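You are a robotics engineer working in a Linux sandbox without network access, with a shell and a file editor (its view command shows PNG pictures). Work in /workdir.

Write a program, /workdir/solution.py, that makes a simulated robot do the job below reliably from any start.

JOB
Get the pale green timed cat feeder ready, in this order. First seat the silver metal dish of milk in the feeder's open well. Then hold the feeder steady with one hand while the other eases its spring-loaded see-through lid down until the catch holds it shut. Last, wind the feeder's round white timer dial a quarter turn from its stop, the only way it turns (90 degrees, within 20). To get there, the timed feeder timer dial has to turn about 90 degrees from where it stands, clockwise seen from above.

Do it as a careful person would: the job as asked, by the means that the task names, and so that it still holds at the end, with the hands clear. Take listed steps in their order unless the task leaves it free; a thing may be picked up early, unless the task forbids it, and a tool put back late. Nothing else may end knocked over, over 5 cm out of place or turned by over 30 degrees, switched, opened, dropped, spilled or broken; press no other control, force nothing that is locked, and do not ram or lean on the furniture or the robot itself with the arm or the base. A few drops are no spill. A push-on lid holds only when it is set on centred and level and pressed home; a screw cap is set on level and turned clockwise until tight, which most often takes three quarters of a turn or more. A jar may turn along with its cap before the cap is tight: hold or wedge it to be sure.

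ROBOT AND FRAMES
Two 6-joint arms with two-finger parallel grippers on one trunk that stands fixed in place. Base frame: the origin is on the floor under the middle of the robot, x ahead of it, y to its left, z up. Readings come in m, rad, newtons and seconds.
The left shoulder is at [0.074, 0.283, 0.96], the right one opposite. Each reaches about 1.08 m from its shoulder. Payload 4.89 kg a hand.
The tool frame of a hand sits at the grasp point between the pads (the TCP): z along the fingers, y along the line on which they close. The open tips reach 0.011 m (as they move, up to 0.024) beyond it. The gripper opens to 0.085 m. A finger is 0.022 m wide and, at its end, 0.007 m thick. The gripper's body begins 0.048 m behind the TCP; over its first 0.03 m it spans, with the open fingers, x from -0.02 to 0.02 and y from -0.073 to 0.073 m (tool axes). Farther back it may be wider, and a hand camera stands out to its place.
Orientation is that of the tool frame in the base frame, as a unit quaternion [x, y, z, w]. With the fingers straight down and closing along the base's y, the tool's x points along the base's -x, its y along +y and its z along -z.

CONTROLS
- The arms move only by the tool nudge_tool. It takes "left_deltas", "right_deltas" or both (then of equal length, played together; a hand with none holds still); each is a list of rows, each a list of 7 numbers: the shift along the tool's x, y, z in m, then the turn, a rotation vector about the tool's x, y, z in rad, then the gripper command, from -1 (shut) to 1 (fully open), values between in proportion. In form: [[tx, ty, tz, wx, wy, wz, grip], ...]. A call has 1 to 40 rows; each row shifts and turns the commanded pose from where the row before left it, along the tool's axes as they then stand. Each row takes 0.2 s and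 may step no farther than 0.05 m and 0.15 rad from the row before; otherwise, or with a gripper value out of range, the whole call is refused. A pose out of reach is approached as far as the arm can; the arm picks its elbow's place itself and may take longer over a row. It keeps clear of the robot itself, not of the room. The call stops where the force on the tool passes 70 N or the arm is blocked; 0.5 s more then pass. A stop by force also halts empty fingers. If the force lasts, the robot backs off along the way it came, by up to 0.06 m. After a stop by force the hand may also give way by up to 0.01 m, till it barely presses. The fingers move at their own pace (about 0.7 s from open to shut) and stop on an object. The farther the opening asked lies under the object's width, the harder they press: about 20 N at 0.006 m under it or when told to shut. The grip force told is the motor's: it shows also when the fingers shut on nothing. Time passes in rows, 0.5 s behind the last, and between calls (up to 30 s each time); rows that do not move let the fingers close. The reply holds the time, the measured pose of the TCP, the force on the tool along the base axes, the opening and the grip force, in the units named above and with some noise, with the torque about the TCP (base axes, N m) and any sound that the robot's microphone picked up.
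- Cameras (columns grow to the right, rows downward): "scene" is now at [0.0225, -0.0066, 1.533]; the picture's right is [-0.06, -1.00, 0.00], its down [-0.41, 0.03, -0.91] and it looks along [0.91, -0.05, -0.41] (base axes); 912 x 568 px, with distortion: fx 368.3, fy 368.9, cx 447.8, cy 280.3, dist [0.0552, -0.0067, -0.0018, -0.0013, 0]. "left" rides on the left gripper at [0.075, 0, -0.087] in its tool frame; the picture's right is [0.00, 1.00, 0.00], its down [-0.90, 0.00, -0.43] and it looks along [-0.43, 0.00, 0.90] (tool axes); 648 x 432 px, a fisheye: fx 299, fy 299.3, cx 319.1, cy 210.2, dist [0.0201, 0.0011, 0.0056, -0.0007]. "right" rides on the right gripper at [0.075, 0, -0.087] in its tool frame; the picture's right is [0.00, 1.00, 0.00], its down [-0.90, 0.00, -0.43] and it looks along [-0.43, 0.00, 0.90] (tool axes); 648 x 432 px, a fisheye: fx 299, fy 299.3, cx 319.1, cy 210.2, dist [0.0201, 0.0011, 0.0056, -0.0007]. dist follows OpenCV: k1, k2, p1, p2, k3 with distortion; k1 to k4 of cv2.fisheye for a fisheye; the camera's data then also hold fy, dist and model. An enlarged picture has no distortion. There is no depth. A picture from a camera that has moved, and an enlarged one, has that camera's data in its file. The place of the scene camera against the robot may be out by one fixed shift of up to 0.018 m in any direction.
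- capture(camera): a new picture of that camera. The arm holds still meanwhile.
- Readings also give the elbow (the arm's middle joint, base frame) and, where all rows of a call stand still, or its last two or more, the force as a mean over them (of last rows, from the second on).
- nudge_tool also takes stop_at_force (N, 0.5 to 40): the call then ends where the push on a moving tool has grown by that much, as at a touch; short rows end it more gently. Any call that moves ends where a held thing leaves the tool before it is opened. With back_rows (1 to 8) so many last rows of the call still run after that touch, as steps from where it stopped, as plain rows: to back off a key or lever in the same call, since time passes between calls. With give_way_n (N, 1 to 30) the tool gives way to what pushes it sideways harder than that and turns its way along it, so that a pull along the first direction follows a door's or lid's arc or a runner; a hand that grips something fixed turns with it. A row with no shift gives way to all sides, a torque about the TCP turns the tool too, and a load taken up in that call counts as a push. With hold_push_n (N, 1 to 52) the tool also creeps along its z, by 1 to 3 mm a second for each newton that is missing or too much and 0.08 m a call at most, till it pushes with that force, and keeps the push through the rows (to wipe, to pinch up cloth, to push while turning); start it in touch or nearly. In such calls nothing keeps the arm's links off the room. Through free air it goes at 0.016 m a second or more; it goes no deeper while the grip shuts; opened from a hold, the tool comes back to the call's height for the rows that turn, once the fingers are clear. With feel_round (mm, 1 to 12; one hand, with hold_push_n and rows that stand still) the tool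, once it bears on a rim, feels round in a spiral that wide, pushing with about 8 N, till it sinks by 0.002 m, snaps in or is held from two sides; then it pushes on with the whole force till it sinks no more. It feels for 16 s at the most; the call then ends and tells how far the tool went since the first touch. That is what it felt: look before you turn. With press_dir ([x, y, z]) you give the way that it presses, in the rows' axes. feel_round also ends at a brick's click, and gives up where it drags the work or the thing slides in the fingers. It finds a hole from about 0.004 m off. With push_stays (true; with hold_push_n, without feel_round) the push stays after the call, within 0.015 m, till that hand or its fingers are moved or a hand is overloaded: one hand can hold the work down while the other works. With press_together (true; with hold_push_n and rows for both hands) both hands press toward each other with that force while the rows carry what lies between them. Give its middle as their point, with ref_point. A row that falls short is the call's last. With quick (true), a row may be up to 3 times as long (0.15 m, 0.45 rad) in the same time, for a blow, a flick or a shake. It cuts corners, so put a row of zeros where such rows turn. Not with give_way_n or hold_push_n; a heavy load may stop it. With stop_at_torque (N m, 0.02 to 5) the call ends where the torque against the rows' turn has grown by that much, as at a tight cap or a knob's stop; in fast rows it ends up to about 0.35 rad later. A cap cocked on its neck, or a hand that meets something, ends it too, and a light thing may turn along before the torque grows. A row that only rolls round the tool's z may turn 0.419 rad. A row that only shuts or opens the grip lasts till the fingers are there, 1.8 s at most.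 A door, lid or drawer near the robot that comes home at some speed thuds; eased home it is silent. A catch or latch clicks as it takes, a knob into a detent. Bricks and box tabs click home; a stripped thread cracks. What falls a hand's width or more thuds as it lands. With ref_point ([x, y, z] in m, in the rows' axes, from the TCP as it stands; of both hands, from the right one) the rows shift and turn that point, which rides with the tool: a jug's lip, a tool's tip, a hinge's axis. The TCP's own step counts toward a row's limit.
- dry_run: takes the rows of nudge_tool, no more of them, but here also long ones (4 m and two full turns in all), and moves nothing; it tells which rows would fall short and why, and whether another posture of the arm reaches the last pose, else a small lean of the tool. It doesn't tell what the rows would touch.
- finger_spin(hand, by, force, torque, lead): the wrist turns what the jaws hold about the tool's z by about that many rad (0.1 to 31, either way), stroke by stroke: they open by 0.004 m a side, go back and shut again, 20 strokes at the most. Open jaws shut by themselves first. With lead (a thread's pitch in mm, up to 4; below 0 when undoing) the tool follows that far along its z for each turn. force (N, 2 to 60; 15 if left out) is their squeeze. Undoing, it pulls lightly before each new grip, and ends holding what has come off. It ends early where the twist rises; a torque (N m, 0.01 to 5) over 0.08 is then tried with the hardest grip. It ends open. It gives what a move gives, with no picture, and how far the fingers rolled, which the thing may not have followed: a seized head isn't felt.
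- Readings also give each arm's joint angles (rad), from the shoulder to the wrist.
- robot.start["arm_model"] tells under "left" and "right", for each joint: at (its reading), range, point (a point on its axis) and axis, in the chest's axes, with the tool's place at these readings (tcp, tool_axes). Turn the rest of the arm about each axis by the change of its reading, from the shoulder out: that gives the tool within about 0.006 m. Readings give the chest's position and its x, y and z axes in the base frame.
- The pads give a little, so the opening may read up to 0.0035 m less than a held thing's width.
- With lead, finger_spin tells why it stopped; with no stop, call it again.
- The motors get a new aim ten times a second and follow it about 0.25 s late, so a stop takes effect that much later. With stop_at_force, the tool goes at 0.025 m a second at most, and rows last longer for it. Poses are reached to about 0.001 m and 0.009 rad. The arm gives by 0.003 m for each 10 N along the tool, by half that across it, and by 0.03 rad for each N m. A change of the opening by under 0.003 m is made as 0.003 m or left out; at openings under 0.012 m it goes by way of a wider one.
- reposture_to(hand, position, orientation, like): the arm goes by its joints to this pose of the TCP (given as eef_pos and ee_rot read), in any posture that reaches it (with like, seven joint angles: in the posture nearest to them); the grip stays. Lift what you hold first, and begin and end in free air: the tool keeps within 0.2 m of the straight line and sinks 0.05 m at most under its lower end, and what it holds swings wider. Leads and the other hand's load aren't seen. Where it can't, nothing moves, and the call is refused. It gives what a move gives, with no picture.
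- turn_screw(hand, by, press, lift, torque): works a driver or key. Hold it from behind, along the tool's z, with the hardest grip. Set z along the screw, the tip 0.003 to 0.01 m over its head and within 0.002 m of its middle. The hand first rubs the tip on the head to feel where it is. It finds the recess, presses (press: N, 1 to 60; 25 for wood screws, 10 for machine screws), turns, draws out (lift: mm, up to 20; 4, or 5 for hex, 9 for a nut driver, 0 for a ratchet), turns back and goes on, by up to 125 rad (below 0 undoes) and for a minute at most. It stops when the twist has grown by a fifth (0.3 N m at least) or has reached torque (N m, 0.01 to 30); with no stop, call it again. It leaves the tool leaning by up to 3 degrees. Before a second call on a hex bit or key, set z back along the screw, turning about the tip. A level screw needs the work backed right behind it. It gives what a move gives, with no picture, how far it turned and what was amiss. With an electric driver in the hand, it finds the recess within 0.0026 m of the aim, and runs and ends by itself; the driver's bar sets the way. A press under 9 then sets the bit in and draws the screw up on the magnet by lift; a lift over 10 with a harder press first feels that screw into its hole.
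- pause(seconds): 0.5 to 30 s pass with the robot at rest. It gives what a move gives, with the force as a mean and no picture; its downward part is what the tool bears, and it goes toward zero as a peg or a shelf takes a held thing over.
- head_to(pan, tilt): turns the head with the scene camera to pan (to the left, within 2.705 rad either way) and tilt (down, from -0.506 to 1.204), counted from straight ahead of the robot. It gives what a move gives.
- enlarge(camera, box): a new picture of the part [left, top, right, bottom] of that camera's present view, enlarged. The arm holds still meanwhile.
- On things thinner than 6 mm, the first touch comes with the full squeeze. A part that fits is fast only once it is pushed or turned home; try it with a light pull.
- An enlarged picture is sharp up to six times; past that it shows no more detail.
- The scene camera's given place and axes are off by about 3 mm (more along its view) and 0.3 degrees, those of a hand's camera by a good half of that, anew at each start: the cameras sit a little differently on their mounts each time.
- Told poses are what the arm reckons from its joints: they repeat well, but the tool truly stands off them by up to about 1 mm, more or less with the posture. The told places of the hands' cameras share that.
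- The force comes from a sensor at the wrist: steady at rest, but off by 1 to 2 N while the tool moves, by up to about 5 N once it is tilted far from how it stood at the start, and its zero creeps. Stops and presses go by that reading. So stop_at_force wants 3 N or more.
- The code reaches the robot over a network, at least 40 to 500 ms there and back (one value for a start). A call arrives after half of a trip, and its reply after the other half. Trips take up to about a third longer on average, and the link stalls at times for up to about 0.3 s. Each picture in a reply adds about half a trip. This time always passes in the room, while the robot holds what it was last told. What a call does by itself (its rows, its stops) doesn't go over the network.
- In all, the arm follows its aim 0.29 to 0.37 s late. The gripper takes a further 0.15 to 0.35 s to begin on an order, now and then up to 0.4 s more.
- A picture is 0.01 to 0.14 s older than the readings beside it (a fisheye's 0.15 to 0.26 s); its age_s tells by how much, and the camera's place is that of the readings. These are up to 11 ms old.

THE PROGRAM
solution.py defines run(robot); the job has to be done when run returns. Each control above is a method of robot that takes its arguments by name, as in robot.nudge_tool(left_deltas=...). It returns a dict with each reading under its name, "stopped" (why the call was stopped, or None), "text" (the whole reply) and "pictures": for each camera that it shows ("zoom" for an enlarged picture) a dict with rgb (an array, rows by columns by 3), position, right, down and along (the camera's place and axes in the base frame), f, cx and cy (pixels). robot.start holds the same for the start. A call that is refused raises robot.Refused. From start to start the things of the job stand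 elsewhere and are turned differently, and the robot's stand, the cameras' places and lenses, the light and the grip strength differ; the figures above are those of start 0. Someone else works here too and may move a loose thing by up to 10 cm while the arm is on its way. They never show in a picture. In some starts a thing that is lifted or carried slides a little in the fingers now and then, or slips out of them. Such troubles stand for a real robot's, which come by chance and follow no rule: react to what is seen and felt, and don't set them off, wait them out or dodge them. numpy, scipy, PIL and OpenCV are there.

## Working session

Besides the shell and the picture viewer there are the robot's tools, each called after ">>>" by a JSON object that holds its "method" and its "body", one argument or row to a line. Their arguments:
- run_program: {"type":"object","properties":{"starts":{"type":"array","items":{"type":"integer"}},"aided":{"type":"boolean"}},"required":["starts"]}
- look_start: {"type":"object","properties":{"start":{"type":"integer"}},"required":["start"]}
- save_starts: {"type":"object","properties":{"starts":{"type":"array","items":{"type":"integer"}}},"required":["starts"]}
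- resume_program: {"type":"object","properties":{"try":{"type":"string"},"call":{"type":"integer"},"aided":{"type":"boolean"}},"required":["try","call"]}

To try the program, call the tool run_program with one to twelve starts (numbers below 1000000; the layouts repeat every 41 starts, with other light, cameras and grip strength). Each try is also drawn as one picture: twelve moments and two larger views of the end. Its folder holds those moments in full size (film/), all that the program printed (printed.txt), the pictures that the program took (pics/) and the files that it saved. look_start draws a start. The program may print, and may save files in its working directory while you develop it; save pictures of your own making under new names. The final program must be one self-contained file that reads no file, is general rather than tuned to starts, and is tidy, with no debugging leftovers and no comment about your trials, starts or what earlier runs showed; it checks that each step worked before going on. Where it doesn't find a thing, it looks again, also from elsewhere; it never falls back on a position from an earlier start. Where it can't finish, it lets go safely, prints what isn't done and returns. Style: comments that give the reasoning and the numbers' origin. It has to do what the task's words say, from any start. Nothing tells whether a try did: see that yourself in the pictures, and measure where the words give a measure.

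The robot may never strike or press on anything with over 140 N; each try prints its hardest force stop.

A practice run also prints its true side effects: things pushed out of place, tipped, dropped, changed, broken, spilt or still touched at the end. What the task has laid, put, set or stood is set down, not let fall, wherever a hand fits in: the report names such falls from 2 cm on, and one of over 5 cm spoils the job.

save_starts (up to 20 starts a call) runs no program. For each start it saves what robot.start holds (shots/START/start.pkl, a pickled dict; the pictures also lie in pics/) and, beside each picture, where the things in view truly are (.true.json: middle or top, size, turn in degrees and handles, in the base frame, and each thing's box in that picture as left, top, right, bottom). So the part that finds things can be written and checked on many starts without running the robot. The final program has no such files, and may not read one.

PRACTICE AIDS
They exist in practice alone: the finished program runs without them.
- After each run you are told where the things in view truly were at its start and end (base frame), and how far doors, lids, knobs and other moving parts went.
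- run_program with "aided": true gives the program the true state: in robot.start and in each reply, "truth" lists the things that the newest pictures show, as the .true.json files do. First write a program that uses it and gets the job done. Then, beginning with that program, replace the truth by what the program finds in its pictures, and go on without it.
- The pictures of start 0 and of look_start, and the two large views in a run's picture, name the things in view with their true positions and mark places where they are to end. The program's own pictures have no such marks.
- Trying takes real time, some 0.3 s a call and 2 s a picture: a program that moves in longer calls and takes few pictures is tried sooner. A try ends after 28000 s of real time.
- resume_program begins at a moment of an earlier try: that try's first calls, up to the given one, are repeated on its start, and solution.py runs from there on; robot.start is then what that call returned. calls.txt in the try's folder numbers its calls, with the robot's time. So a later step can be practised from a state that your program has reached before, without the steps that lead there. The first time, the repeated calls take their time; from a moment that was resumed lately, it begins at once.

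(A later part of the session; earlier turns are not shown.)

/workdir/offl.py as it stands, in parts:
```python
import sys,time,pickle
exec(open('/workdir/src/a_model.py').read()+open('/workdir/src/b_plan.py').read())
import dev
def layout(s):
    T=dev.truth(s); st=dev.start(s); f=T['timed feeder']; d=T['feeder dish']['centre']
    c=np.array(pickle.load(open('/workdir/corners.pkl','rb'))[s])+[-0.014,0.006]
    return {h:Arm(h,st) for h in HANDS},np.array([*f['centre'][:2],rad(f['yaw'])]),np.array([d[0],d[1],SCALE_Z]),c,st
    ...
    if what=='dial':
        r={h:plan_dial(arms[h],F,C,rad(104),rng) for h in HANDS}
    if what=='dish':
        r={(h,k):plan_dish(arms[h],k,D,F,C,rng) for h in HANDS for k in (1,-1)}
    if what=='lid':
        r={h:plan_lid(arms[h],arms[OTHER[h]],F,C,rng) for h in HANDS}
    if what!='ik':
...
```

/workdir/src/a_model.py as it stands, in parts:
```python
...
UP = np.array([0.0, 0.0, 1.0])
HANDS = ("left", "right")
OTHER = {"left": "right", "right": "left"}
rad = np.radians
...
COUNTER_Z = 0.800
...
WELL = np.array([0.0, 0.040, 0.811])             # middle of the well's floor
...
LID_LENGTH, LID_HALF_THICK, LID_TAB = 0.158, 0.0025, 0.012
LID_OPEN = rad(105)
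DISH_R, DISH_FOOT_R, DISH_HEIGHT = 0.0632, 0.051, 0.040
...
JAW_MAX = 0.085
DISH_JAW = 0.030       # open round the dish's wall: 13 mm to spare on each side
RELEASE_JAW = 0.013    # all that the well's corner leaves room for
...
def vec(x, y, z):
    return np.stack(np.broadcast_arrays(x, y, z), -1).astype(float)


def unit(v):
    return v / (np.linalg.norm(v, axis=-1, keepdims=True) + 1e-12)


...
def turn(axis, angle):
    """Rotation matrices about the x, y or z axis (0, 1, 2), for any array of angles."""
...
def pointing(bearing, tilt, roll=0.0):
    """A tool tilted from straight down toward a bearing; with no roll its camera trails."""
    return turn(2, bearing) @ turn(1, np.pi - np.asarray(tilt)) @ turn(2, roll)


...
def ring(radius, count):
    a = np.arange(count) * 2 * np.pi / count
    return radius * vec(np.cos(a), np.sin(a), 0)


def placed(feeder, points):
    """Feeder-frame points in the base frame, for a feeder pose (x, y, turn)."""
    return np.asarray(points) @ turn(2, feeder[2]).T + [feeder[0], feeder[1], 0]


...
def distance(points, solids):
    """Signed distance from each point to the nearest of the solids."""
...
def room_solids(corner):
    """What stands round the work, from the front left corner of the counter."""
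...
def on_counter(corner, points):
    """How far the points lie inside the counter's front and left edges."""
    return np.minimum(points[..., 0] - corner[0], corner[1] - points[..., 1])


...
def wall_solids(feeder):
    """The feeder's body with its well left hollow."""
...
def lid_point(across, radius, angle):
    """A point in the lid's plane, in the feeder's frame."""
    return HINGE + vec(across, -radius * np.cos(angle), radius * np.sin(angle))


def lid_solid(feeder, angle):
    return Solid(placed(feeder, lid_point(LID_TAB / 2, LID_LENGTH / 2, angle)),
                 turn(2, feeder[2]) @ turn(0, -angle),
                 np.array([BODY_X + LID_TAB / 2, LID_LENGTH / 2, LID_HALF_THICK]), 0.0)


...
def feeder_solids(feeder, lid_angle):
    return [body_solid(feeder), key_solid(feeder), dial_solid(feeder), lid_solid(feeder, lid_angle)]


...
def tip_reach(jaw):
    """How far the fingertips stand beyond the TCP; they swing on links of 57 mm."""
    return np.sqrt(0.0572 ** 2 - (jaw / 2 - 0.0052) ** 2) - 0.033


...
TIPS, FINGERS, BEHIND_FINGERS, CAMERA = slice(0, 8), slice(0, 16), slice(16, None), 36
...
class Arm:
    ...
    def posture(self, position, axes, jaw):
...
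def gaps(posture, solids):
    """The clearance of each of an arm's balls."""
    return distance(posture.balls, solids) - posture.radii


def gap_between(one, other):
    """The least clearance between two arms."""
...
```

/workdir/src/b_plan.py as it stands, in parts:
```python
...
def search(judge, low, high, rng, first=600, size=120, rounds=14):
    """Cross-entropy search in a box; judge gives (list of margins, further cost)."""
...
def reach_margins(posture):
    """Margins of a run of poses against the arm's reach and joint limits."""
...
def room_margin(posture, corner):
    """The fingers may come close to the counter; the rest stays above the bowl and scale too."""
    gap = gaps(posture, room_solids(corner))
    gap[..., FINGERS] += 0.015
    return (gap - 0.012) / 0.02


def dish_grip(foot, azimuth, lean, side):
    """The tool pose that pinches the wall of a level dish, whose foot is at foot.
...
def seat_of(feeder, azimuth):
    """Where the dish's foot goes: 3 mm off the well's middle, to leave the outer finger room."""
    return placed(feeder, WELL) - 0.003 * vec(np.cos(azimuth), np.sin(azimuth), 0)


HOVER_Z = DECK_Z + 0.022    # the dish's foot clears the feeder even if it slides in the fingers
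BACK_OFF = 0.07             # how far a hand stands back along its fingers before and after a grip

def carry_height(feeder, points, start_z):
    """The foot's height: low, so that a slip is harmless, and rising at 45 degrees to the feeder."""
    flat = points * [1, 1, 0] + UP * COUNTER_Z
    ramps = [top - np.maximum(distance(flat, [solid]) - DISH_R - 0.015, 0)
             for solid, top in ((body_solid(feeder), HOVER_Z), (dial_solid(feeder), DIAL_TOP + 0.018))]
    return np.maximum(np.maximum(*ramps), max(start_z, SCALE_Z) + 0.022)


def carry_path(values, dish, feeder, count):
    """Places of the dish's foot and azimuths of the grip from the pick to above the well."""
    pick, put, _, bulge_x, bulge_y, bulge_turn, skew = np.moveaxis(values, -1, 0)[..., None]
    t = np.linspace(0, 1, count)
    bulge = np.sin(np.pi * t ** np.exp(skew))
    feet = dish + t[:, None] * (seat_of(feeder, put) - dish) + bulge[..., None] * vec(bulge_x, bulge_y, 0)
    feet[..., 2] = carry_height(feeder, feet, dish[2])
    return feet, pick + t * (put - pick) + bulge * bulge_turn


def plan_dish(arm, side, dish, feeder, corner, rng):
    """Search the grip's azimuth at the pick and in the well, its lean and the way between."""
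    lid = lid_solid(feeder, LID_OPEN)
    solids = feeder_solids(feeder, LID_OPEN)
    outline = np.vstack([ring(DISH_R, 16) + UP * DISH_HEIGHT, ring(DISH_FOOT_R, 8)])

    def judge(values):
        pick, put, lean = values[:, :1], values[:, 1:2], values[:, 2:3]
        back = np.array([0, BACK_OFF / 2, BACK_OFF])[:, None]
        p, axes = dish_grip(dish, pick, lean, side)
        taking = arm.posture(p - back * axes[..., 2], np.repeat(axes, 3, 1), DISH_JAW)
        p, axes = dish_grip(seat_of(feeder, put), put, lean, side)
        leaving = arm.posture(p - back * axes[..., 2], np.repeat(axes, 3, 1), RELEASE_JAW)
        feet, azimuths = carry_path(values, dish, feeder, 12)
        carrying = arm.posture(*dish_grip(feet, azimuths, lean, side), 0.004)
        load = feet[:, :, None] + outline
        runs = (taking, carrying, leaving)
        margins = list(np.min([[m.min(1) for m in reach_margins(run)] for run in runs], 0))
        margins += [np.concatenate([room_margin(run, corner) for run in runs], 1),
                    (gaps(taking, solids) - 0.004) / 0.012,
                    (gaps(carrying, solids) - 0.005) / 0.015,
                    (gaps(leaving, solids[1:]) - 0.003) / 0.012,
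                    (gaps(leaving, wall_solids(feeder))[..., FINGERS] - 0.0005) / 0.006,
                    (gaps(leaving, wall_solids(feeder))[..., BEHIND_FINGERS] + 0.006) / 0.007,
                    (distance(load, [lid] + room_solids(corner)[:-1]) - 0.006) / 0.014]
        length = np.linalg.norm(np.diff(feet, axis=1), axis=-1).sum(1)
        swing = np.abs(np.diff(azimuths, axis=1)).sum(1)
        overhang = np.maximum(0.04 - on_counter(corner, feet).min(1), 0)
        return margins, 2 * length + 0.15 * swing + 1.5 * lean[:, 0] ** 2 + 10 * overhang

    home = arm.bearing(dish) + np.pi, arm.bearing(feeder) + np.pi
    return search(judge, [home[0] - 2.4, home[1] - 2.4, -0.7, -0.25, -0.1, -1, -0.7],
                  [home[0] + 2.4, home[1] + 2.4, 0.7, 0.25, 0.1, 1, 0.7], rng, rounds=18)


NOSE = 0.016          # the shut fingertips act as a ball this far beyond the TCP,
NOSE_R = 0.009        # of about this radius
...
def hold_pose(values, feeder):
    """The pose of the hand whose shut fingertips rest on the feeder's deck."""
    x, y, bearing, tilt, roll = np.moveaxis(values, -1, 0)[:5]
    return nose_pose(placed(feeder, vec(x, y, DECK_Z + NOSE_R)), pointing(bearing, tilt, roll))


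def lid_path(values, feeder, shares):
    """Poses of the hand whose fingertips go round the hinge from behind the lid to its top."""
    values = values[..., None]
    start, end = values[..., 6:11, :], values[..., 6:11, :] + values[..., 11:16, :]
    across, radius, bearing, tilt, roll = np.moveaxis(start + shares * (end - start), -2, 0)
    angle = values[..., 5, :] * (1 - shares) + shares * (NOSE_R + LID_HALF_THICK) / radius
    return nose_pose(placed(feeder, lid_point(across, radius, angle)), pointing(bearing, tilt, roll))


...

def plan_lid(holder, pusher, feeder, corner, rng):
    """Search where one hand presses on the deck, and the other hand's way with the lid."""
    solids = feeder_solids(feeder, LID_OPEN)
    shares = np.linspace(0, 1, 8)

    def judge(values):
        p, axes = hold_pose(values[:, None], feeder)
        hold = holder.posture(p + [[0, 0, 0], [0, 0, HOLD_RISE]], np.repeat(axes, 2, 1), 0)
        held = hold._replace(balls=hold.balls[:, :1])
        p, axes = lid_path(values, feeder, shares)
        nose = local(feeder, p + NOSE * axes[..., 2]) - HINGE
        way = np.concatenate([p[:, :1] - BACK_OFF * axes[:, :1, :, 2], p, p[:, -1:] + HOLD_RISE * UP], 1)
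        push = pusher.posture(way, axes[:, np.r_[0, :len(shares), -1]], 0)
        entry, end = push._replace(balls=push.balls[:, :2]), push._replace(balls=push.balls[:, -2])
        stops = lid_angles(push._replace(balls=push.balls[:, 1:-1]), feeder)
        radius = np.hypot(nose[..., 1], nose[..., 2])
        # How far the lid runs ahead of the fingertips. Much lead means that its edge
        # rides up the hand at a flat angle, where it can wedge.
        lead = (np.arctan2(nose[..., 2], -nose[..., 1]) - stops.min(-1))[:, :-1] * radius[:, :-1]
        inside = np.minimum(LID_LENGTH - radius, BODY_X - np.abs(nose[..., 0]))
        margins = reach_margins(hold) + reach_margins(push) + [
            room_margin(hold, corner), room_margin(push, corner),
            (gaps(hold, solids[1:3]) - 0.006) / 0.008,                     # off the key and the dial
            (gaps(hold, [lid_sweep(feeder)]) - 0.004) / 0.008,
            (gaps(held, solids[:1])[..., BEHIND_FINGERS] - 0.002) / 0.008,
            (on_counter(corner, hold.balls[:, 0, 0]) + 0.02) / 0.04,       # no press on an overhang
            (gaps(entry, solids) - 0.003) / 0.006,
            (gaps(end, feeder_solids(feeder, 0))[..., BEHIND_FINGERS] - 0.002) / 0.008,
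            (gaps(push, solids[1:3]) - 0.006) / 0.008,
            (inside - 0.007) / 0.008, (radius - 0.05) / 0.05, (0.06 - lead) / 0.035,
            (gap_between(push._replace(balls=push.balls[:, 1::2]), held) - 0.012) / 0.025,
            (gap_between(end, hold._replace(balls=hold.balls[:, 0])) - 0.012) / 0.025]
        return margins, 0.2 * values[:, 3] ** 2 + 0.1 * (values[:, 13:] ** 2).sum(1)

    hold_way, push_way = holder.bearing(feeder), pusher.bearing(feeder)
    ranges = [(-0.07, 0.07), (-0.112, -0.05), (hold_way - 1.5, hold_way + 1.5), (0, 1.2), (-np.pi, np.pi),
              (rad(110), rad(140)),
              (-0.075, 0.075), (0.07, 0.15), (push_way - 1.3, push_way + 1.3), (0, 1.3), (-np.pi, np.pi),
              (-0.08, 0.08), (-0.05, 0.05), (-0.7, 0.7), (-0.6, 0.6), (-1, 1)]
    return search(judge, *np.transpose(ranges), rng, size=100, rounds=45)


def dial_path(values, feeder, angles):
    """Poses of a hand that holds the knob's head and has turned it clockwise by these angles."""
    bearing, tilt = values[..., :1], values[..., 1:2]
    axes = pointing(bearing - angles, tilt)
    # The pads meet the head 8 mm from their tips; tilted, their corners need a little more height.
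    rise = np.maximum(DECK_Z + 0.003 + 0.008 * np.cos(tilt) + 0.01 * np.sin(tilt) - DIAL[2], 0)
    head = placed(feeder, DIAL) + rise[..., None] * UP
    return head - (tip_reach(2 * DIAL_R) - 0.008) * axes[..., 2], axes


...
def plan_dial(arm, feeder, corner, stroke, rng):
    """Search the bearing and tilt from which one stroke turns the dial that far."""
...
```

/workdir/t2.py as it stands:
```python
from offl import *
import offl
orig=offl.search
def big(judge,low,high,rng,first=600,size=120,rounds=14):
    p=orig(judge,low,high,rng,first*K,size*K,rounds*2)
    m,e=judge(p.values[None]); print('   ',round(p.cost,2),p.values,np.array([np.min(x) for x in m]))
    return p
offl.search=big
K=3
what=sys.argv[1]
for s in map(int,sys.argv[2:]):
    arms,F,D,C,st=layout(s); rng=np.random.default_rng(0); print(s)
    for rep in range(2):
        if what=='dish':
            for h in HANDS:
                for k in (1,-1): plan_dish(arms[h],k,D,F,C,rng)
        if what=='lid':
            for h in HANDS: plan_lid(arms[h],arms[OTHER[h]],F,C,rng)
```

```bash
cd /workdir && export OMP_NUM_THREADS=1 && python3 - <<'E'
s=open('src/b_plan.py').read()
old=s[s.index('def carry_path'):s.index('def plan_dish')]
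new='''def carry_path(values, dish, feeder, count):
    """Places of the dish's foot and azimuths of the grip from the pick to above the well.

    Both follow a Bezier curve, which can swing round the open lid.
    """
    pick, put = values[..., :1], values[..., 1:2]
    t = np.linspace(0, 1, count)[:, None]
    bulge = 3 * t * (1 - t) * ((1 - t) * values[..., None, 3:6] + t * values[..., None, 6:9])
    feet = dish + t * (seat_of(feeder, put) - dish) + bulge
    feet[..., 2] = carry_height(feeder, feet, dish[2])
    return feet, pick + t[:, 0] * (put - pick) + bulge[..., 2]


'''
s=s.replace(old,new)
s=s.replace('''    lid = lid_solid(feeder, LID_OPEN)
    solids = feeder_solids(feeder, LID_OPEN)
    outline = np.vstack([ring(DISH_R, 16) + UP * DISH_HEIGHT, ring(DISH_FOOT_R, 8)])
''','''    solids = feeder_solids(feeder, LID_OPEN)
    tall = [lid_solid(feeder, LID_OPEN)] + room_solids(corner)[:-1]
''')
s=s.replace("carry_path(values, dish, feeder, 12)","carry_path(values, dish, feeder, 14)")
s=s.replace("        load = feet[:, :, None] + outline\n","")
s=s.replace("(distance(load, [lid] + room_solids(corner)[:-1]) - 0.006) / 0.014]","(distance(feet + DISH_HEIGHT * UP, tall) - DISH_R - 0.008) / 0.014]")
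s=s.replace('''    return search(judge, [home[0] - 2.4, home[1] - 2.4, -0.7, -0.25, -0.1, -1, -0.7],
                  [home[0] + 2.4, home[1] + 2.4, 0.7, 0.25, 0.1, 1, 0.7], rng, rounds=18)''','''    ranges = ([(way - 2.4, way + 2.4) for way in home] + [(-0.7, 0.7)]
              + [(-0.4, 0.15), (-0.15, 0.25), (-1.2, 1.2)] * 2)
    return search(judge, *np.transpose(ranges), rng, size=100, rounds=26)''')
s=s.replace('''    start, end = values[..., 6:11, :], values[..., 6:11, :] + values[..., 11:16, :]
    across, radius, bearing, tilt, roll = np.moveaxis(start + shares * (end - start), -2, 0)
''','''    # The hand changes its stance late, when the lid lies well under the fingers.
    stance = values[..., 6:11, :] + shares ** 2 * values[..., 11:16, :]
    across, radius, bearing, tilt, roll = np.moveaxis(stance, -2, 0)
''')
s=s.replace('''        # How far the lid runs ahead of the fingertips. Much lead means that its edge
        # rides up the hand at a flat angle, where it can wedge.
''','''        # How far the lid runs ahead of the fingertips. Where this lead grows, the lid's
        # edge has to slide up the hand at a flat angle, and can wedge there.
''')
s=s.replace("(inside - 0.007) / 0.008, (radius - 0.05) / 0.05, (0.06 - lead) / 0.035,","""(inside - 0.002 - 0.006 * shares) / 0.008, (radius - 0.05) / 0.05,
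            (0.06 - lead) / 0.035, (0.005 - np.diff(lead, axis=1)) / 0.005,""")
s=s.replace("(-0.075, 0.075), (0.07, 0.15)","(-0.08, 0.08), (0.07, 0.156)")
open('src/b_plan.py','w').write(s)
E
(timeout 500 python3 offl.py dish > dish.txt 2>&1 & timeout 500 python3 offl.py lid > lid.txt 2>&1; wait); cut -c1-150 dish.txt; cut -c1-40 lid.txt | paste - - -; python3 t2.py lid 34
```

```text
0 -90 0.8/0.70 0.8/0.69 2.4/0.30 2.6/0.29 | ('left', 1) [ 2.21  2.21 -0.07 -0.    0.01 -0.03  0.02  0.09 -0.05] 3.1s
1 -84 0.6/0.69 0.6/0.69 1.5/0.36 1.5/0.36 | ('left', 1) [ 2.32  2.32 -0.06 -0.01  0.15 -0.03  0.01  0.03  0.03] 3.3s
2 -178 0.9/0.70 0.8/0.70 74.1/-2.39 71.6/-2.30 | ('left', -1) [ 2.5   2.54 -0.07 -0.09  0.13  0.08 -0.1   0.06  0.05] 3.0s
3 -95 0.7/0.66 0.7/0.69 0.7/0.69 0.7/0.70 | ('right', 1) [ 3.99  3.98  0.06 -0.01  0.09 -0.04 -0.02 -0.07  0.03] 4.7s
4 -78 0.6/0.70 0.6/0.70 0.6/0.69 0.6/0.69 | ('left', 1) [ 2.42  2.42 -0.07 -0.01  0.03  0.02  0.01  0.05  0.02] 4.8s
5 -91 0.7/0.70 0.8/0.70 1.7/0.35 1.8/0.36 | ('left', 1) [ 2.16  2.19 -0.07  0.01  0.07  0.03  0.01  0.02 -0.04] 3.2s
6 48 1.6/0.47 9.4/-0.15 1.5/0.46 1.9/0.36 | ('right', 1) [ 3.31  3.32 -0.22 -0.07  0.08 -0.    0.02  0.02 -0.09] 2.8s
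7 180 1.5/0.70 1.6/0.69 2.7/0.36 2.5/0.41 | ('left', 1) [ 3.11  2.5   0.07 -0.28 -0.04  0.05 -0.17  0.16  0.27] 3.3s
8 140 9.4/-0.14 17.5/-0.18 6.3/0.14 2.2/0.38 | ('right', -1) [ 5.04  3.06 -0.18  0.15 -0.03  0.81  0.14  0.24  0.91] 3.8s
9 145 1.7/0.67 1.7/0.67 30.0/-0.89 28.4/-0.93 | ('left', 1) [ 2.64  1.87  0.04 -0.36  0.11  0.33 -0.13  0.25  0.02] 4.7s
10 151 1.6/0.67 1.7/0.68 33.1/-1.50 18.8/-0.37 | ('left', 1) [ 2.4   1.99  0.04 -0.33  0.16 -0.08 -0.16  0.24 -0.2 ] 3.8s
11 18 1.2/0.65 1.0/0.70 0.8/0.70 0.8/0.70 | ('right', -1) [ 4.12  4.1   0.07  0.    0.03 -0.11 -0.01  0.06  0.17] 4.2s
12 -60 0.7/0.70 0.7/0.70 1.0/0.46 1.4/0.43 | ('left', -1) [ 2.73  2.74  0.06  0.04  0.09  0.02 -0.02 -0.03  0.01] 4.1s
13 177 1.5/0.44 1.6/0.42 1.6/0.53 1.6/0.53 | ('left', 1) [ 2.82  2.52  0.26 -0.01 -0.07  0.04 -0.35  0.13 -0.25] 4.6s
14 -101 0.7/0.70 0.7/0.70 0.7/0.69 0.7/0.70 | ('left', -1) [ 1.97  2.03  0.06 -0.   -0.05  0.05  0.01  0.03 -0.09] 4.5s
15 84 1.7/0.47 1.6/0.37 13.2/-0.59 13.2/-0.47 | ('left', -1) [ 2.03  2.08 -0.17  0.03 -0.04  0.04  0.03  0.08 -0.03] 3.4s
16 -29 0.8/0.70 0.8/0.69 3.0/0.29 3.6/0.27 | ('left', -1) [ 3.29  3.28  0.05  0.09  0.12 -0.01 -0.03 -0.03 -0.01] 3.0s
17 -91 0.9/0.69 0.8/0.70 0.9/0.69 0.8/0.68 | ('left', -1) [ 2.23  2.2   0.06  0.01  0.05  0.01 -0.02 -0.01 -0.01] 3.3s
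18 -35 1.4/0.50 1.4/0.50 0.9/0.68 0.9/0.69 | ('right', -1) [ 3.16  3.18  0.05  0.03  0.01  0.02  0.01  0.06 -0.04] 2.9s
19 6 0.7/0.70 0.7/0.68 0.7/0.70 0.7/0.69 | ('right', 1) [ 3.86  3.89 -0.06  0.01  0.02  0.03 -0.   -0.04 -0.  ] 2.9s
20 -130 0.8/0.70 0.7/0.69 0.7/0.70 0.7/0.70 | ('right', -1) [ 3.41  3.37 -0.07 -0.01  0.18  0.02 -0.11 -0.1   0.01] 3.3s
21 129 25.6/-1.42 32.7/-1.33 61.0/-1.64 48.6/-2.15 | ('left', 1) [ 2.12  1.26 -0.45  0.15  0.18  0.02  0.14  0.02  0.25] 2.9s
22 111 16.8/-0.64 16.8/-0.64 1.4/0.45 10.8/-0.35 | ('right', 1) [ 3.79  4.42 -0.23 -0.06  0.11  0.52  0.04 -0.05  0.14] 3.1s
23 -72 0.6/0.69 0.6/0.70 0.7/0.68 0.6/0.68 | ('left', 1) [ 2.53  2.53 -0.05 -0.01 -0.07  0.    0.   -0.07  0.04] 3.3s
24 -82 0.6/0.68 0.6/0.70 1.5/0.36 1.7/0.36 | ('left', 1) [ 2.34  2.36 -0.04 -0.01  0.18 -0.01 -0.02 -0.03 -0.01] 3.3s
25 18 1.0/0.66 0.9/0.68 0.8/0.68 0.8/0.67 | ('right', -1) [ 4.12  4.11  0.03  0.   -0.04 -0.01 -0.    0.06  0.02] 2.9s
26 79 2.0/0.40 5.4/0.11 1.2/0.47 1.8/0.34 | ('right', 1) [ 3.92  3.86 -0.22  0.    0.06  0.03  0.   -0.07  0.05] 3.0s
27 179 3.1/0.69 2.9/0.66 2.9/0.61 3.3/0.50 | ('right', 1) [ 2.83  2.47 -0.02 -0.33  0.   -0.25 -0.24  0.14  0.2 ] 2.9s
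28 -100 0.6/0.70 0.6/0.69 0.6/0.70 0.6/0.70 | ('right', -1) [ 3.89  3.9  -0.07  0.04  0.11  0.02 -0.04 -0.14 -0.01] 2.8s
29 -8 0.8/0.69 0.8/0.70 4.3/0.21 4.7/0.14 | ('left', 1) [ 3.65  3.64 -0.06  0.03  0.04  0.   -0.09 -0.14 -0.02] 2.8s
30 105 0.7/0.68 1.5/0.38 1.3/0.46 2.7/0.29 | ('left', 1) [ 1.39  1.18  0.05  0.02 -0.06 -0.18  0.02  0.04  0.08] 2.9s
31 -132 0.7/0.69 0.6/0.69 1.4/0.38 1.4/0.38 | ('left', -1) [ 3.38  3.34 -0.06 -0.04  0.02 -0.03 -0.02  0.05  0.01] 3.0s
32 96 0.8/0.69 1.6/0.39 1.4/0.49 2.2/0.31 | ('left', 1) [ 1.79  1.03  0.06 -0.    0.01 -0.02 -0.03  0.1  -0.28] 3.2s
33 82 1.4/0.58 1.8/0.40 1.5/0.45 1.0/0.61 | ('right', -1) [ 4.56  5.23 -0.03 -0.01 -0.01  0.24 -0.    0.07 -0.58] 3.2s
34 -105 0.6/0.68 0.6/0.65 18.6/-0.71 25.4/-0.79 | ('left', 1) [ 3.68  3.8   0.05 -0.03  0.05 -0.08  0.02  0.08  0.08] 3.6s
35 114 1.2/0.69 1.7/0.35 27.3/-1.01 27.5/-0.89 | ('left', 1) [ 3.4   1.35  0.06  0.15  0.14 -0.3   0.06  0.09 -0.26] 3.3s
36 -24 0.9/0.70 0.8/0.70 0.8/0.68 0.8/0.68 | ('right', -1) [ 3.32  3.37  0.05  0.04  0.21  0.06 -0.03 -0.07  0.  ] 3.5s
37 -157 1.1/0.65 1.0/0.68 1.0/0.66 1.1/0.68 | ('left', -1) [ 3.    2.89 -0.05 -0.23  0.07 -0.06 -0.05  0.08 -0.  ] 3.2s
38 -73 1.4/0.40 1.4/0.41 1.0/0.68 0.9/0.68 | ('right', -1) [ 4.34  4.36 -0.04  0.01 -0.05 -0.08  0.02  0.16  0.05] 5.0s
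39 2 0.7/0.70 0.8/0.68 1.3/0.44 1.3/0.43 | ('left', 1) [ 3.47  3.81 -0.06  0.06  0.15  0.13 -0.05 -0.14 -0.06] 5.0s
0 -90 46.3/-1.59 0.3/0.72 | right [ 0.  	1 -84 61.7/-2.09 0.1/0.98 | right [ 0.06	2 -178 0.0/0.95 54.1/-1.83 | left [ 0.01
3 -95 0.0/0.95 0.1/0.73 | left [ 0.   -0	4 -78 19.6/-1.05 0.1/0.88 | right [ 0.03	5 -91 52.2/-2.12 0.6/0.48 | right [ 0.  
6 48 0.7/0.55 0.0/0.99 | right [-0.07 -0	7 180 0.0/0.98 0.8/0.30 | left [ 0.01 -0	8 140 0.0/1.00 7.4/-0.22 | left [ 0.01 -
9 145 0.0/0.99 59.6/-2.46 | left [ 0.01 	10 151 0.0/0.98 38.1/-2.19 | left [ 0.03	11 18 0.0/0.98 0.0/1.01 | right [-0.   -
12 -60 58.1/-1.41 0.0/1.01 | right [ 0.0	13 177 0.0/0.99 0.3/0.90 | left [ 0.03 -	14 -101 0.0/1.01 0.3/0.86 | left [-0.   
15 84 4.6/0.12 0.6/0.61 | right [-0.07 -	16 -29 97.5/-3.16 0.0/1.00 | right [-0.0	17 -91 0.0/0.96 0.1/0.86 | left [ 0.01 -
18 -35 37.1/-1.73 0.0/1.01 | right [ 0.0	19 6 0.0/0.95 0.0/1.02 | right [ 0.02 -0	20 -130 0.0/1.01 33.1/-1.56 | left [ 0.0
21 129 0.4/0.58 105.9/-4.20 | left [ 0.0	22 111 0.0/0.99 0.7/0.44 | left [ 0.02 -	23 -72 34.0/-1.49 0.1/0.96 | right [ 0.0
24 -82 66.1/-1.72 0.1/0.85 | right [-0. 	25 18 0.3/0.95 0.0/0.99 | right [-0.01 -	26 79 1.3/0.32 0.1/0.97 | right [-0.07 -
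27 179 0.0/1.00 0.3/0.59 | left [ 0.01 -	28 -100 0.0/1.00 2.2/0.32 | left [ 0.02 	29 -8 12.8/-0.44 0.0/1.00 | right [-0.07
30 105 0.0/1.02 0.2/0.95 | left [ 0.   -	31 -132 0.0/1.01 32.3/-1.63 | left [ 0.0	32 96 0.0/0.99 0.1/0.99 | left [ 0.01 -0
33 82 0.0/0.98 0.0/1.03 | left [ 0.01 -0	34 -105 33.3/-1.17 21.2/-1.23 | right [ 	35 114 0.0/1.02 37.5/-1.67 | left [ 0.02
36 -24 0.8/0.48 0.0/1.04 | right [-0.07 	37 -157 0.0/1.02 0.2/0.91 | left [ 0.01 	38 -73 37.7/-1.71 0.0/0.97 | right [ 0.0
39 2 1.1/0.45 0.0/1.00 | right [-0.01 -0		
34
    30.53 [ 0.   -0.1  -0.69  1.04  0.37  2.44  0.08  0.08  0.63  1.18  1.71 -0.06  0.05  0.58 -0.6  -0.97] [20.67  2.54  1.25 -1.8   3.76  1.04  1.57  1.04  1.14  6.27  1.79  2.78  0.3   2.74  6.54  0.28  0.55  1.02  0.87  2.92  2.38]
    30.22 [ 0.07 -0.11  0.14  0.96  3.14  1.92  0.07  0.12 -0.61  0.75  3.14 -0.04 -0.03 -0.66  0.16 -0.54] [ 8.4   3.96  0.83  0.83  1.6   1.19  3.05  1.01  0.93  7.39  2.59  2.77 -1.66  1.24  2.6   0.96  0.81  0.07  0.9   1.33  3.25]
    29.89 [ 0.01 -0.11 -1.24  0.25  0.35  1.93  0.08  0.07  0.55  1.19  2.16 -0.04  0.01  0.42 -0.41 -0.88] [10.42  4.82  1.25  0.21  3.9   1.07  3.16  3.07  1.51  3.94  4.14  2.79 -1.58  1.36  7.72  0.12  0.4   1.01  1.19  1.4   1.97]
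    21.13 [ 0.   -0.08  0.22  0.99 -2.84  1.98 -0.    0.16 -0.38  0.83 -3.14 -0.04 -0.04 -0.24 -0.07 -0.19] [ 4.12  4.24  1.25  0.32  3.69  0.38  3.02  2.68  0.85  3.25  1.28  3.1  -0.91  2.45  3.87 -0.    1.28  0.47  0.93  1.05  1.25]
```

```bash
cd /workdir && export OMP_NUM_THREADS=1 && python3 - <<'E'
s=open('src/b_plan.py').read()
old=s[s.index('def carry_path'):s.index('NOSE = 0.016')]
new='''def curve(start, end, bends, count):
    """Points of a Bezier curve that leaves the straight line by two bends."""
    t = np.linspace(0, 1, count)[:, None]
    first, second = np.split(bends[..., None, :], 2, -1)
    return start + t * (end - start) + 3 * t * (1 - t) * ((1 - t) * first + t * second)


def plan_route(arm, dish, feeder, corner, rng):
    """Search the dish's way to the well, seen from above; it may have to go round the lid."""
    tall = [lid_solid(feeder, LID_OPEN)] + room_solids(corner)[:-1]
    ends = dish[:2], placed(feeder, WELL)[:2]
    farthest = max(np.linalg.norm(end - arm.base[:2]) for end in ends)

    def judge(bends):
        x, y = np.moveaxis(curve(*ends, bends, 24), -1, 0)
        rim = vec(x, y, HOVER_Z + DISH_HEIGHT / 2)
        length = np.hypot(np.diff(x), np.diff(y)).sum(1)
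        overhang = np.maximum(0.05 - on_counter(corner, rim).min(1), 0)
        beyond = np.maximum(np.hypot(x - arm.base[0], y - arm.base[1]).max(1) - farthest, 0)
        return [(distance(rim, tall) - DISH_R - 0.004) / 0.022], 3 * length + 10 * overhang + 30 * beyond

    return search(judge, [-0.45, -0.2] * 2, [0.15, 0.3] * 2, rng, first=2000, rounds=10)


def carry_path(values, route, dish, feeder, count):
    """Places of the dish's foot and azimuths of the grip from the pick to above the well."""
    pick, put = values[..., None, :1], values[..., None, 1:2]
    x, y = np.moveaxis(curve(dish[:2], seat_of(feeder, put[..., 0])[..., :2], route, count), -1, 0)
    feet = vec(x, y, carry_height(feeder, vec(x, y, COUNTER_Z), dish[2]))
    return feet, curve(pick, put, values[..., 3:5], count)[..., 0]


def plan_dish(arm, side, route, dish, feeder, corner, rng):
    """Search the grip's azimuth at the pick, in the well and on the way, and its lean."""
    solids = feeder_solids(feeder, LID_OPEN)

    def judge(values):
        pick, put, lean = values[:, :1], values[:, 1:2], values[:, 2:3]
        back = np.array([0, BACK_OFF / 2, BACK_OFF])[:, None]
        p, axes = dish_grip(dish, pick, lean, side)
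        taking = arm.posture(p - back * axes[..., 2], np.repeat(axes, 3, 1), DISH_JAW)
        p, axes = dish_grip(seat_of(feeder, put), put, lean, side)
        leaving = arm.posture(p - back * axes[..., 2], np.repeat(axes, 3, 1), RELEASE_JAW)
        feet, azimuths = carry_path(values, route.values, dish, feeder, 14)
        carrying = arm.posture(*dish_grip(feet, azimuths, lean, side), 0.004)
        runs = (taking, carrying, leaving)
        walls = gaps(leaving, wall_solids(feeder))
        margins = list(np.min([[m.min(1) for m in reach_margins(run)] for run in runs], 0))
        margins += [np.concatenate([room_margin(run, corner) for run in runs], 1),
                    (gaps(taking, solids) - 0.004) / 0.012,
                    (gaps(carrying, solids) - 0.005) / 0.015,
                    (gaps(leaving, solids[1:]) - 0.003) / 0.012,
                    (walls[..., FINGERS] - 0.0005) / 0.006,
                    (walls[..., BEHIND_FINGERS] + 0.006) / 0.007,
                    np.full(len(values), route.worst)]
        swing = np.abs(np.diff(azimuths, axis=1)).sum(1)
        return margins, route.cost + 0.15 * swing + 1.5 * lean[:, 0] ** 2

    ranges = [(arm.bearing(place) + np.pi - 2.4, arm.bearing(place) + np.pi + 2.4) for place in (dish, feeder)]
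    return search(judge, *np.transpose(ranges + [(-0.7, 0.7), (-1.5, 1.5), (-1.5, 1.5)]), rng, size=80, rounds=16)


'''
s=s.replace(old,new)
s=s.replace('''def carry_height(feeder, points, start_z):
    """The foot's height: low, so that a slip is harmless, and rising at 45 degrees to the feeder."""
    flat = points * [1, 1, 0] + UP * COUNTER_Z
    ramps = [top - np.maximum(distance(flat, [solid])''','''def carry_height(feeder, places, start_z):
    """The foot's height: low, so that a slip is harmless, and rising at 45 degrees to the feeder."""
    ramps = [top - np.maximum(distance(places, [solid])''')
s=s.replace('''def plan_lid(holder, pusher, feeder, corner, rng):
    """Search where one hand presses on the deck, and the other hand's way with the lid."""
    solids = feeder_solids(feeder, LID_OPEN)
''','''def plan_lid(holder, pusher, lid_angle, feeder, corner, rng):
    """Search where one hand presses on the deck, and the other hand's way with the lid."""
    solids = feeder_solids(feeder, lid_angle)
''')
s=s.replace("(rad(110), rad(140)),","(lid_angle + rad(5), lid_angle + rad(35)),")
s=s.replace('''def dial_path(''','''LID_DRAWN = rad(72)   # friction in the hinge holds the lid down to about 53 degrees


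def draw_path(values, feeder, angles):
    """Poses of an open hand whose far finger hooks over the lid's top edge and goes with it."""
    across, bearing, tilt, flip = np.moveaxis(values, -1, 0)[..., None]
    z = pointing(bearing, tilt)[..., 2]
    behind = unit(np.cross(turn(2, feeder[2])[:, 0], z))     # square to the edge, toward the hooking finger
    y = behind * np.sign(flip)[..., None]
    edge = placed(feeder, lid_point(across, LID_LENGTH, angles + LID_HALF_THICK / LID_LENGTH))
    position = edge - behind * JAW_MAX / 2 - z * (tip_reach(JAW_MAX) - 0.018)
    return position, np.repeat(np.stack([np.cross(y, z), y, z], -1), len(angles), -3)


DRAW_ANGLES = np.linspace(LID_OPEN + rad(7), LID_DRAWN, 6)


def plan_draw(arm, held, feeder, corner, rng):
    """Search how to draw a lid forward that leans away beyond the reach of the shut fingers."""
    closing = turn(2, feeder[2]) @ turn(0, -LID_OPEN) @ -UP

    def judge(values):
        p, axes = draw_path(values, feeder, DRAW_ANGLES)
        back = p[:, [0, -1]] - BACK_OFF * axes[:, :1, :, 2]
        way = np.concatenate([back[:, :1], p, back[:, 1:]], 1)
        run = arm.posture(way, axes[:, :1].repeat(way.shape[1], 1), JAW_MAX)
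        entry, end = run._replace(balls=run.balls[:, :2]), run._replace(balls=run.balls[:, -2:])
        margins = reach_margins(run) + [
            room_margin(run, corner), (gap_between(run, held) - 0.012) / 0.025,
            (gaps(entry, [lid_solid(feeder, LID_OPEN)]) - 0.002) / 0.008,
            (gaps(end, [lid_solid(feeder, LID_DRAWN)])[..., BEHIND_FINGERS] - 0.003) / 0.008,
            (np.abs(axes[:, 0, :, 1] @ closing) - 0.35) / 0.3]       # the pad has to face the way it pulls
        return margins, 0

    way = arm.bearing(feeder)
    return search(judge, [-0.06, way - 1, 0, -1], [0.06, way + 1, 1.1, 1], rng, first=400, size=60, rounds=10)


def dial_path(''')
open('src/b_plan.py','w').write(s)
s=open('offl.py').read()
s=s.replace("r={(h,k):plan_dish(arms[h],k,D,F,C,rng) for h in HANDS for k in (1,-1)}","ro={h:plan_route(arms[h],D,F,C,rng) for h in HANDS}; r={(h,k):plan_dish(arms[h],k,ro[h],D,F,C,rng) for h in HANDS for k in (1,-1)}")
s=s.replace("r={h:plan_lid(arms[h],arms[OTHER[h]],F,C,rng) for h in HANDS}","""r={h:plan_lid(arms[h],arms[OTHER[h]],LID_OPEN,F,C,rng) for h in HANDS}
    if what=='draw':
        r={h:plan_lid(arms[h],arms[OTHER[h]],LID_DRAWN,F,C,rng) for h in HANDS}
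        for h in HANDS: r['d'+h]=plan_draw(arms[OTHER[h]],arms[h].posture(*hold_pose(r[h].values,F),0),F,C,rng); print(r['d'+h].values)""")
s=s.replace("r={h:plan_dial(arms[h],F,C,rad(104),rng) for h in HANDS}","r={(h,n):plan_dial(arms[h],F,C,rad(n),rng) for n in (100,55,40) for h in HANDS}")
open('offl.py','w').write(s)
E
(timeout 500 python3 offl.py dish > dish.txt 2>&1 & (python3 offl.py draw 0 1 5 24 34 ; python3 offl.py dial 2 6 9 10 13 15 21 22 26 35 39) > lid.txt 2>&1; wait); cut -c1-150 dish.txt; cut -c1-200 lid.txt
```

```text
0 -90 1.1/0.70 1.1/0.69 2.8/0.30 2.9/0.29 | ('left', 1) [ 2.2   2.21 -0.07 -0.01 -0.01] 2.4s
1 -84 0.9/0.70 0.9/0.68 1.7/0.36 1.7/0.36 | ('left', 1) [ 2.35  2.31 -0.07 -0.04  0.01] 1.9s
2 -178 1.2/0.69 1.2/0.69 74.3/-2.39 71.6/-2.31 | ('left', -1) [ 2.53  2.54 -0.05  0.   -0.02] 2.0s
3 -95 1.0/0.69 1.0/0.69 1.0/0.70 1.0/0.68 | ('right', 1) [ 3.98  3.99  0.07  0.04 -0.02] 2.7s
4 -78 0.8/0.68 0.8/0.70 0.8/0.69 0.8/0.70 | ('right', -1) [ 4.26  4.28 -0.07  0.01 -0.01] 2.7s
5 -91 1.1/0.69 1.1/0.69 2.1/0.36 2.0/0.35 | ('left', -1) [ 2.2   2.2   0.06 -0.02  0.02] 2.1s
6 48 2.0/0.48 15.9/-0.20 1.9/0.44 2.1/0.35 | ('right', 1) [ 2.85  3.31 -0.23  0.1   0.22] 1.9s
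7 180 2.2/0.68 2.2/0.69 3.1/0.36 3.1/0.39 | ('left', 1) [ 2.98  2.5   0.05 -0.53 -0.07] 1.9s
8 140 23.4/-1.22 23.8/-1.33 19.9/-0.61 25.4/-1.01 | ('right', 1) [ 3.94  4.88 -0.16  0.85 -0.42] 1.9s
9 145 2.4/0.69 2.5/0.70 30.5/-0.88 29.1/-0.98 | ('left', 1) [2.67 1.89 0.06 0.02 0.74] 1.8s
10 151 2.4/0.70 2.4/0.69 24.9/-0.62 19.6/-0.39 | ('left', 1) [ 2.45  2.    0.06 -0.02 -0.11] 2.4s
11 18 1.5/0.62 1.3/0.70 1.2/0.69 1.2/0.68 | ('right', 1) [ 4.08  4.1  -0.05 -0.04  0.  ] 2.8s
12 -60 1.0/0.69 1.0/0.69 1.4/0.43 1.3/0.45 | ('left', 1) [ 2.77  2.74 -0.06 -0.01 -0.  ] 2.6s
13 177 1.9/0.45 1.9/0.44 1.9/0.55 1.9/0.55 | ('right', 1) [ 2.43  2.44 -0.17  0.01  0.03] 2.4s
14 -101 0.9/0.69 1.0/0.70 0.9/0.70 0.9/0.69 | ('right', -1) [ 3.85  3.87 -0.06 -0.01 -0.02] 2.3s
15 84 1.8/0.46 1.9/0.39 13.4/-0.58 13.6/-0.49 | ('left', 1) [ 3.31  3.95 -0.22  0.37 -0.49] 2.9s
16 -29 1.2/0.69 1.2/0.70 3.3/0.29 3.9/0.24 | ('left', 1) [ 3.25  3.27 -0.06  0.02  0.02] 3.0s
17 -91 1.2/0.70 1.2/0.69 1.2/0.69 1.2/0.69 | ('right', 1) [ 4.    4.05  0.05  0.   -0.02] 3.1s
18 -35 1.8/0.51 1.8/0.48 1.3/0.69 1.3/0.69 | ('right', 1) [ 3.18  3.17 -0.06  0.02 -0.04] 2.9s
19 6 1.0/0.69 1.0/0.68 1.0/0.69 1.0/0.69 | ('right', 1) [ 3.9   3.89 -0.07  0.01 -0.01] 3.1s
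20 -130 1.1/0.70 1.1/0.69 1.1/0.69 1.1/0.70 | ('left', 1) [ 1.49  1.51 -0.07 -0.02 -0.03] 3.2s
21 129 33.0/-1.83 35.6/-1.85 34.6/-1.39 49.6/-2.13 | ('left', 1) [ 2.05  1.19 -0.65 -0.15 -0.37] 2.6s
22 111 17.1/-0.67 14.7/-0.46 1.7/0.47 11.1/-0.34 | ('right', 1) [ 3.78  4.42 -0.22 -0.2  -0.01] 1.8s
23 -72 0.9/0.69 0.9/0.69 0.9/0.69 0.9/0.70 | ('left', 1) [ 2.49  2.53 -0.06  0.05  0.  ] 2.9s
24 -82 0.9/0.69 0.9/0.68 1.9/0.34 1.9/0.35 | ('left', 1) [ 2.36  2.35 -0.06 -0.03  0.06] 2.6s
25 18 1.3/0.68 1.2/0.69 1.1/0.68 1.1/0.68 | ('right', -1) [4.14 4.09 0.04 0.03 0.01] 2.9s
26 79 1.6/0.47 1.7/0.39 1.5/0.46 2.1/0.36 | ('right', 1) [ 3.86  3.86 -0.22  0.04  0.03] 2.6s
27 179 3.7/0.68 3.7/0.68 3.6/0.62 4.0/0.49 | ('right', 1) [ 2.95  2.48 -0.02 -0.55  0.15] 2.7s
28 -100 0.8/0.70 0.8/0.70 0.8/0.68 0.8/0.69 | ('left', 1) [ 2.05  2.04 -0.07 -0.01 -0.04] 2.4s
29 -8 1.1/0.70 1.1/0.69 4.7/0.21 5.1/0.14 | ('left', 1) [ 3.63  3.64 -0.07 -0.01  0.02] 2.6s
30 105 0.9/0.67 1.8/0.35 1.6/0.48 3.1/0.29 | ('left', 1) [ 1.33  1.18  0.03  0.01 -0.04] 2.2s
31 -132 0.9/0.69 0.9/0.70 1.5/0.34 1.5/0.38 | ('left', -1) [ 3.34  3.34 -0.07  0.01  0.  ] 2.4s
32 96 1.1/0.70 1.9/0.39 1.7/0.47 2.6/0.31 | ('left', 1) [ 1.8   1.03  0.06 -0.41  0.07] 2.4s
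33 82 1.4/0.65 2.1/0.39 1.8/0.47 1.3/0.60 | ('right', -1) [ 4.52  5.23 -0.03 -0.38  0.14] 2.6s
34 -105 0.9/0.68 0.9/0.70 18.7/-0.72 19.9/-0.69 | ('left', 1) [ 3.78  3.79  0.04 -0.01  0.03] 2.6s
35 114 13.7/-0.55 2.0/0.32 27.6/-1.01 27.8/-0.92 | ('left', -1) [ 2.12  2.6  -0.18 -0.96  0.45] 1.8s
36 -24 1.2/0.70 1.2/0.70 1.2/0.68 1.2/0.69 | ('left', 1) [ 3.38  3.36 -0.07  0.02 -0.02] 1.9s
37 -157 1.5/0.70 1.5/0.68 1.6/0.65 1.5/0.69 | ('right', -1) [ 2.88  2.9  -0.06 -0.02  0.02] 1.9s
38 -73 1.9/0.40 2.0/0.33 1.4/0.68 1.3/0.69 | ('right', -1) [ 4.35  4.36 -0.06  0.   -0.01] 2.2s
39 2 1.0/0.69 1.0/0.68 1.6/0.44 1.5/0.42 | ('left', 1) [ 3.46  3.82 -0.06 -0.07 -0.33] 1.9s
[ 0.06  0.53  0.99 -0.88]
[-0.06 -0.    0.43 -0.07]
0 -90 0.7/0.47 0.0/0.98 86.6/-3.93 0.0/0.79 | right [ 0.02 -0.11  0.65  0.2  -2.39  1.65 -0.    0.15 -1.05  0.66 -0.41 -0.04 -0.04 -0.11 -0.15  0.03] 3.4s
[ 0.06  0.56  0.97 -0.45]
[-0.06  0.1   0.35 -0.81]
1 -84 1.1/0.33 0.0/1.00 91.3/-4.28 0.0/1.00 | dright [-0.06  0.1   0.35 -0.81] 3.3s
[ 0.06  0.51  0.98 -0.85]
[-0.06 -0.02  0.47 -0.1 ]
5 -91 0.1/0.86 0.0/0.98 74.2/-3.31 0.1/0.67 | right [ 0.07 -0.11 -0.33  0.11 -2.2   1.58 -0.02  0.15 -0.54  0.56  0.55 -0.03 -0.01 -0.05 -0.04  0.08] 4.4s
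[0.06 0.59 0.97 0.18]
[-0.06 -0.36  0.32 -0.44]
24 -82 1.3/0.33 0.0/0.98 100.3/-4.71 0.0/1.00 | dright [-0.06 -0.36  0.32 -0.44] 3.3s
[ 0.06  0.47  1.   -0.5 ]
[-0.06 -0.26  0.68  0.69]
34 -105 0.1/0.95 0.0/0.94 73.7/-3.02 2.8/0.15 | right [ 0.03 -0.11  0.4   0.34 -0.59  1.54 -0.05  0.14 -0.83  0.69 -0.05  0.   -0.02 -0.02 -0.15 -0.07] 4.4s
2 -178 21.9/-1.04 389.2/-13.73 0.8/0.38 265.5/-10.80 0.5/0.59 242.4/-10.15 | ('left', 40) [0.22 0.46] 0.8s
6 48 24.4/-1.45 25.7/-1.52 0.4/0.94 0.6/0.93 0.4/0.94 0.5/0.94 | ('left', 40) [-0.07  0.6 ] 0.5s
9 145 12.0/-0.43 186.4/-8.72 0.3/0.89 111.4/-5.88 0.2/0.97 97.1/-5.25 | ('left', 40) [0.11 0.47] 0.4s
10 151 11.3/-0.49 178.7/-8.46 0.3/0.92 105.2/-5.65 0.2/0.96 91.2/-4.99 | ('left', 40) [0.1  0.47] 0.5s
13 177 0.9/0.38 64.6/-3.75 0.2/0.98 17.1/-0.90 0.1/0.99 8.9/-0.28 | ('left', 40) [0.03 0.38] 0.5s
15 84 7.5/-0.19 111.5/-5.92 0.2/0.94 51.9/-3.10 0.2/0.96 41.0/-2.46 | ('left', 40) [0.05 0.46] 0.5s
21 129 51.6/-2.46 160.8/-7.82 18.7/-0.57 90.8/-5.00 1.4/0.40 77.5/-4.38 | ('left', 40) [0.36 0.8 ] 0.5s
22 111 0.2/0.97 36.6/-2.21 0.1/1.00 1.0/0.42 0.1/0.99 0.6/0.89 | ('left', 40) [0.02 0.31] 0.5s
26 79 0.4/0.93 46.1/-2.77 0.2/0.95 4.2/0.10 0.2/0.99 1.0/0.51 | ('left', 40) [0.  0.4] 0.5s
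35 114 0.2/0.95 134.6/-6.86 0.1/0.98 69.9/-4.04 0.1/0.98 57.8/-3.41 | ('left', 40) [0.11 0.32] 0.5s
39 2 0.1/0.95 0.2/0.96 0.0/0.99 0.1/0.99 0.0/1.00 0.1/0.98 | ('left', 40) [-0.08  0.18] 0.5s
```

```bash
cd /workdir && export OMP_NUM_THREADS=1 && cat > t2.py <<'E'
from offl import *
import offl
orig=offl.search
def big(judge,low,high,rng,first=600,size=120,rounds=14):
    p=orig(judge,low,high,rng,first*K,size*K,rounds*R)
    m,e=judge(p.values[None]); print('   ',round(p.cost,2),p.values,np.array([np.min(x) for x in m]))
    return p
offl.search=big
K=3;R=2
what=sys.argv[1]
for s in map(int,sys.argv[2:]):
    arms,F,D,C,st=layout(s); rng=np.random.default_rng(0); print(s)
    for rep in range(1):
        if what=='dish':
            for h in HANDS:
                ro=plan_route(arms[h],D,F,C,rng)
                for k in (1,-1): plan_dish(arms[h],k,ro,D,F,C,rng)
        if what=='lid':
            for h in HANDS: plan_lid(arms[h],arms[OTHER[h]],LID_OPEN,F,C,rng)
        if what=='draw':
            r=plan_lid(arms['right'],arms['left'],LID_DRAWN,F,C,rng)
            plan_draw(arms['left'],arms['right'].posture(*hold_pose(r.values,F),0),F,C,rng)
        if what=='dial':
            for n in (100,55,40): plan_dial(arms['left'],F,C,rad(n),rng)
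E
(python3 t2.py dish 8 21 35 > o1.txt & (python3 t2.py draw 34; python3 t2.py dial 21 2) > o2.txt; wait); cat o1.txt o2.txt
```

```text
8
    0.96 [ 0.07  0.01  0.14 -0.01] [0.84]
    25.78 [ 3.08  1.57 -0.08  0.68  0.93] [ 0.67  4.53  1.07  1.41  0.41 -1.47  1.32  0.66  0.64  0.84]
    25.56 [3.13 1.74 0.06 0.68 0.69] [ 0.47  4.63  0.9   1.41  0.51 -1.46  2.64  1.21  0.56  0.84]
    1.98 [ 0.05  0.01  0.15 -0.03] [0.61]
    19.74 [ 4.19  4.88 -0.16 -0.28 -0.27] [ 0.31  4.28 -0.62  1.38 10.86  0.77 -0.06  0.85  0.39  0.61]
    22.32 [ 5.42  3.05 -0.15  1.5  -0.26] [ 1.11  4.31  1.07  1.39 11.09 -1.12  0.32  0.36  0.59  0.61]
21
    1.13 [ 0.09  0.06  0.14 -0.02] [0.84]
    33.77 [ 1.97  1.2  -0.61 -0.15 -0.54] [ 0.46  3.78  1.18  0.85  4.58 -1.92  1.83  0.35  0.3   0.84]
    37.92 [ 3.28  3.   -0.4   0.87 -0.31] [ 0.26  3.88  1.19  1.33  0.85 -1.92  0.27  0.07  0.29  0.84]
    1.65 [ 0.08  0.08  0.14 -0.05] [0.62]
    34.55 [ 3.14  2.75 -0.16  0.56  0.42] [ 0.29  5.09  1.16  1.38 12.98 -1.4  -0.36  0.3   0.4   0.62]
    48.19 [ 4.48  3.16 -0.04  0.87 -0.35] [ 0.22  4.51  1.14  1.42 15.98 -1.15 -1.54  0.3   0.58  0.62]
35
    0.89 [ 0.02  0.13  0.05 -0.05] [0.84]
    5.44 [ 1.84  1.34  0.06 -0.78  1.46] [0.31 4.44 1.07 1.41 1.31 0.02 2.5  1.12 0.66 0.84]
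    1.97 [ 2.06  2.6  -0.17 -0.46  0.07] [1.11 4.26 1.2  1.38 1.21 1.   0.44 0.37 0.55 0.84]
    0.89 [ 0.02  0.13  0.05 -0.04] [0.84]
    27.55 [ 3.8   4.39 -0.06  0.21  0.28] [-0.38  4.61  1.22  1.41 13.48  0.3  -1.01  1.48  0.57  0.84]
    27.73 [ 4.95  5.56 -0.59 -0.17 -0.77] [ 0.31  3.35  1.16  1.3  15.44  0.72  0.96 -0.89 -0.49  0.84]
34
    0.01 [ 0.07 -0.11  0.59  0.19 -1.05  1.5  -0.05  0.14 -0.1   0.53 -2.2  -0.01 -0.03 -0.02 -0.01  0.  ] [1.   5.95 1.25 1.11 5.73 1.25 3.2  3.43 1.18 4.77 4.3  2.5  1.1  2.94 2.65 1.42 1.25 1.1  1.03 1.15 1.28]
    2.46 [-0.03 -0.26  0.67  0.48] [0.31 5.25 1.24 1.75 0.9  0.17 2.26 0.83]
21
    51.56 [0.58 0.62] [-2.49  3.21  1.08 -0.56  2.56]
    18.71 [0.18 0.6 ] [-0.26  4.06  1.17 -0.57  2.6 ]
    1.42 [0.36 0.8 ] [0.4  3.88 1.19 0.41 0.73]
2
    21.8 [0.75 0.54] [-0.92  3.59  1.09 -0.13  2.78]
    0.78 [0.35 0.48] [0.53 4.48 1.17 0.42 2.8 ]
    0.48 [0.22 0.46] [0.7  4.81 1.19 0.59 2.81]
```

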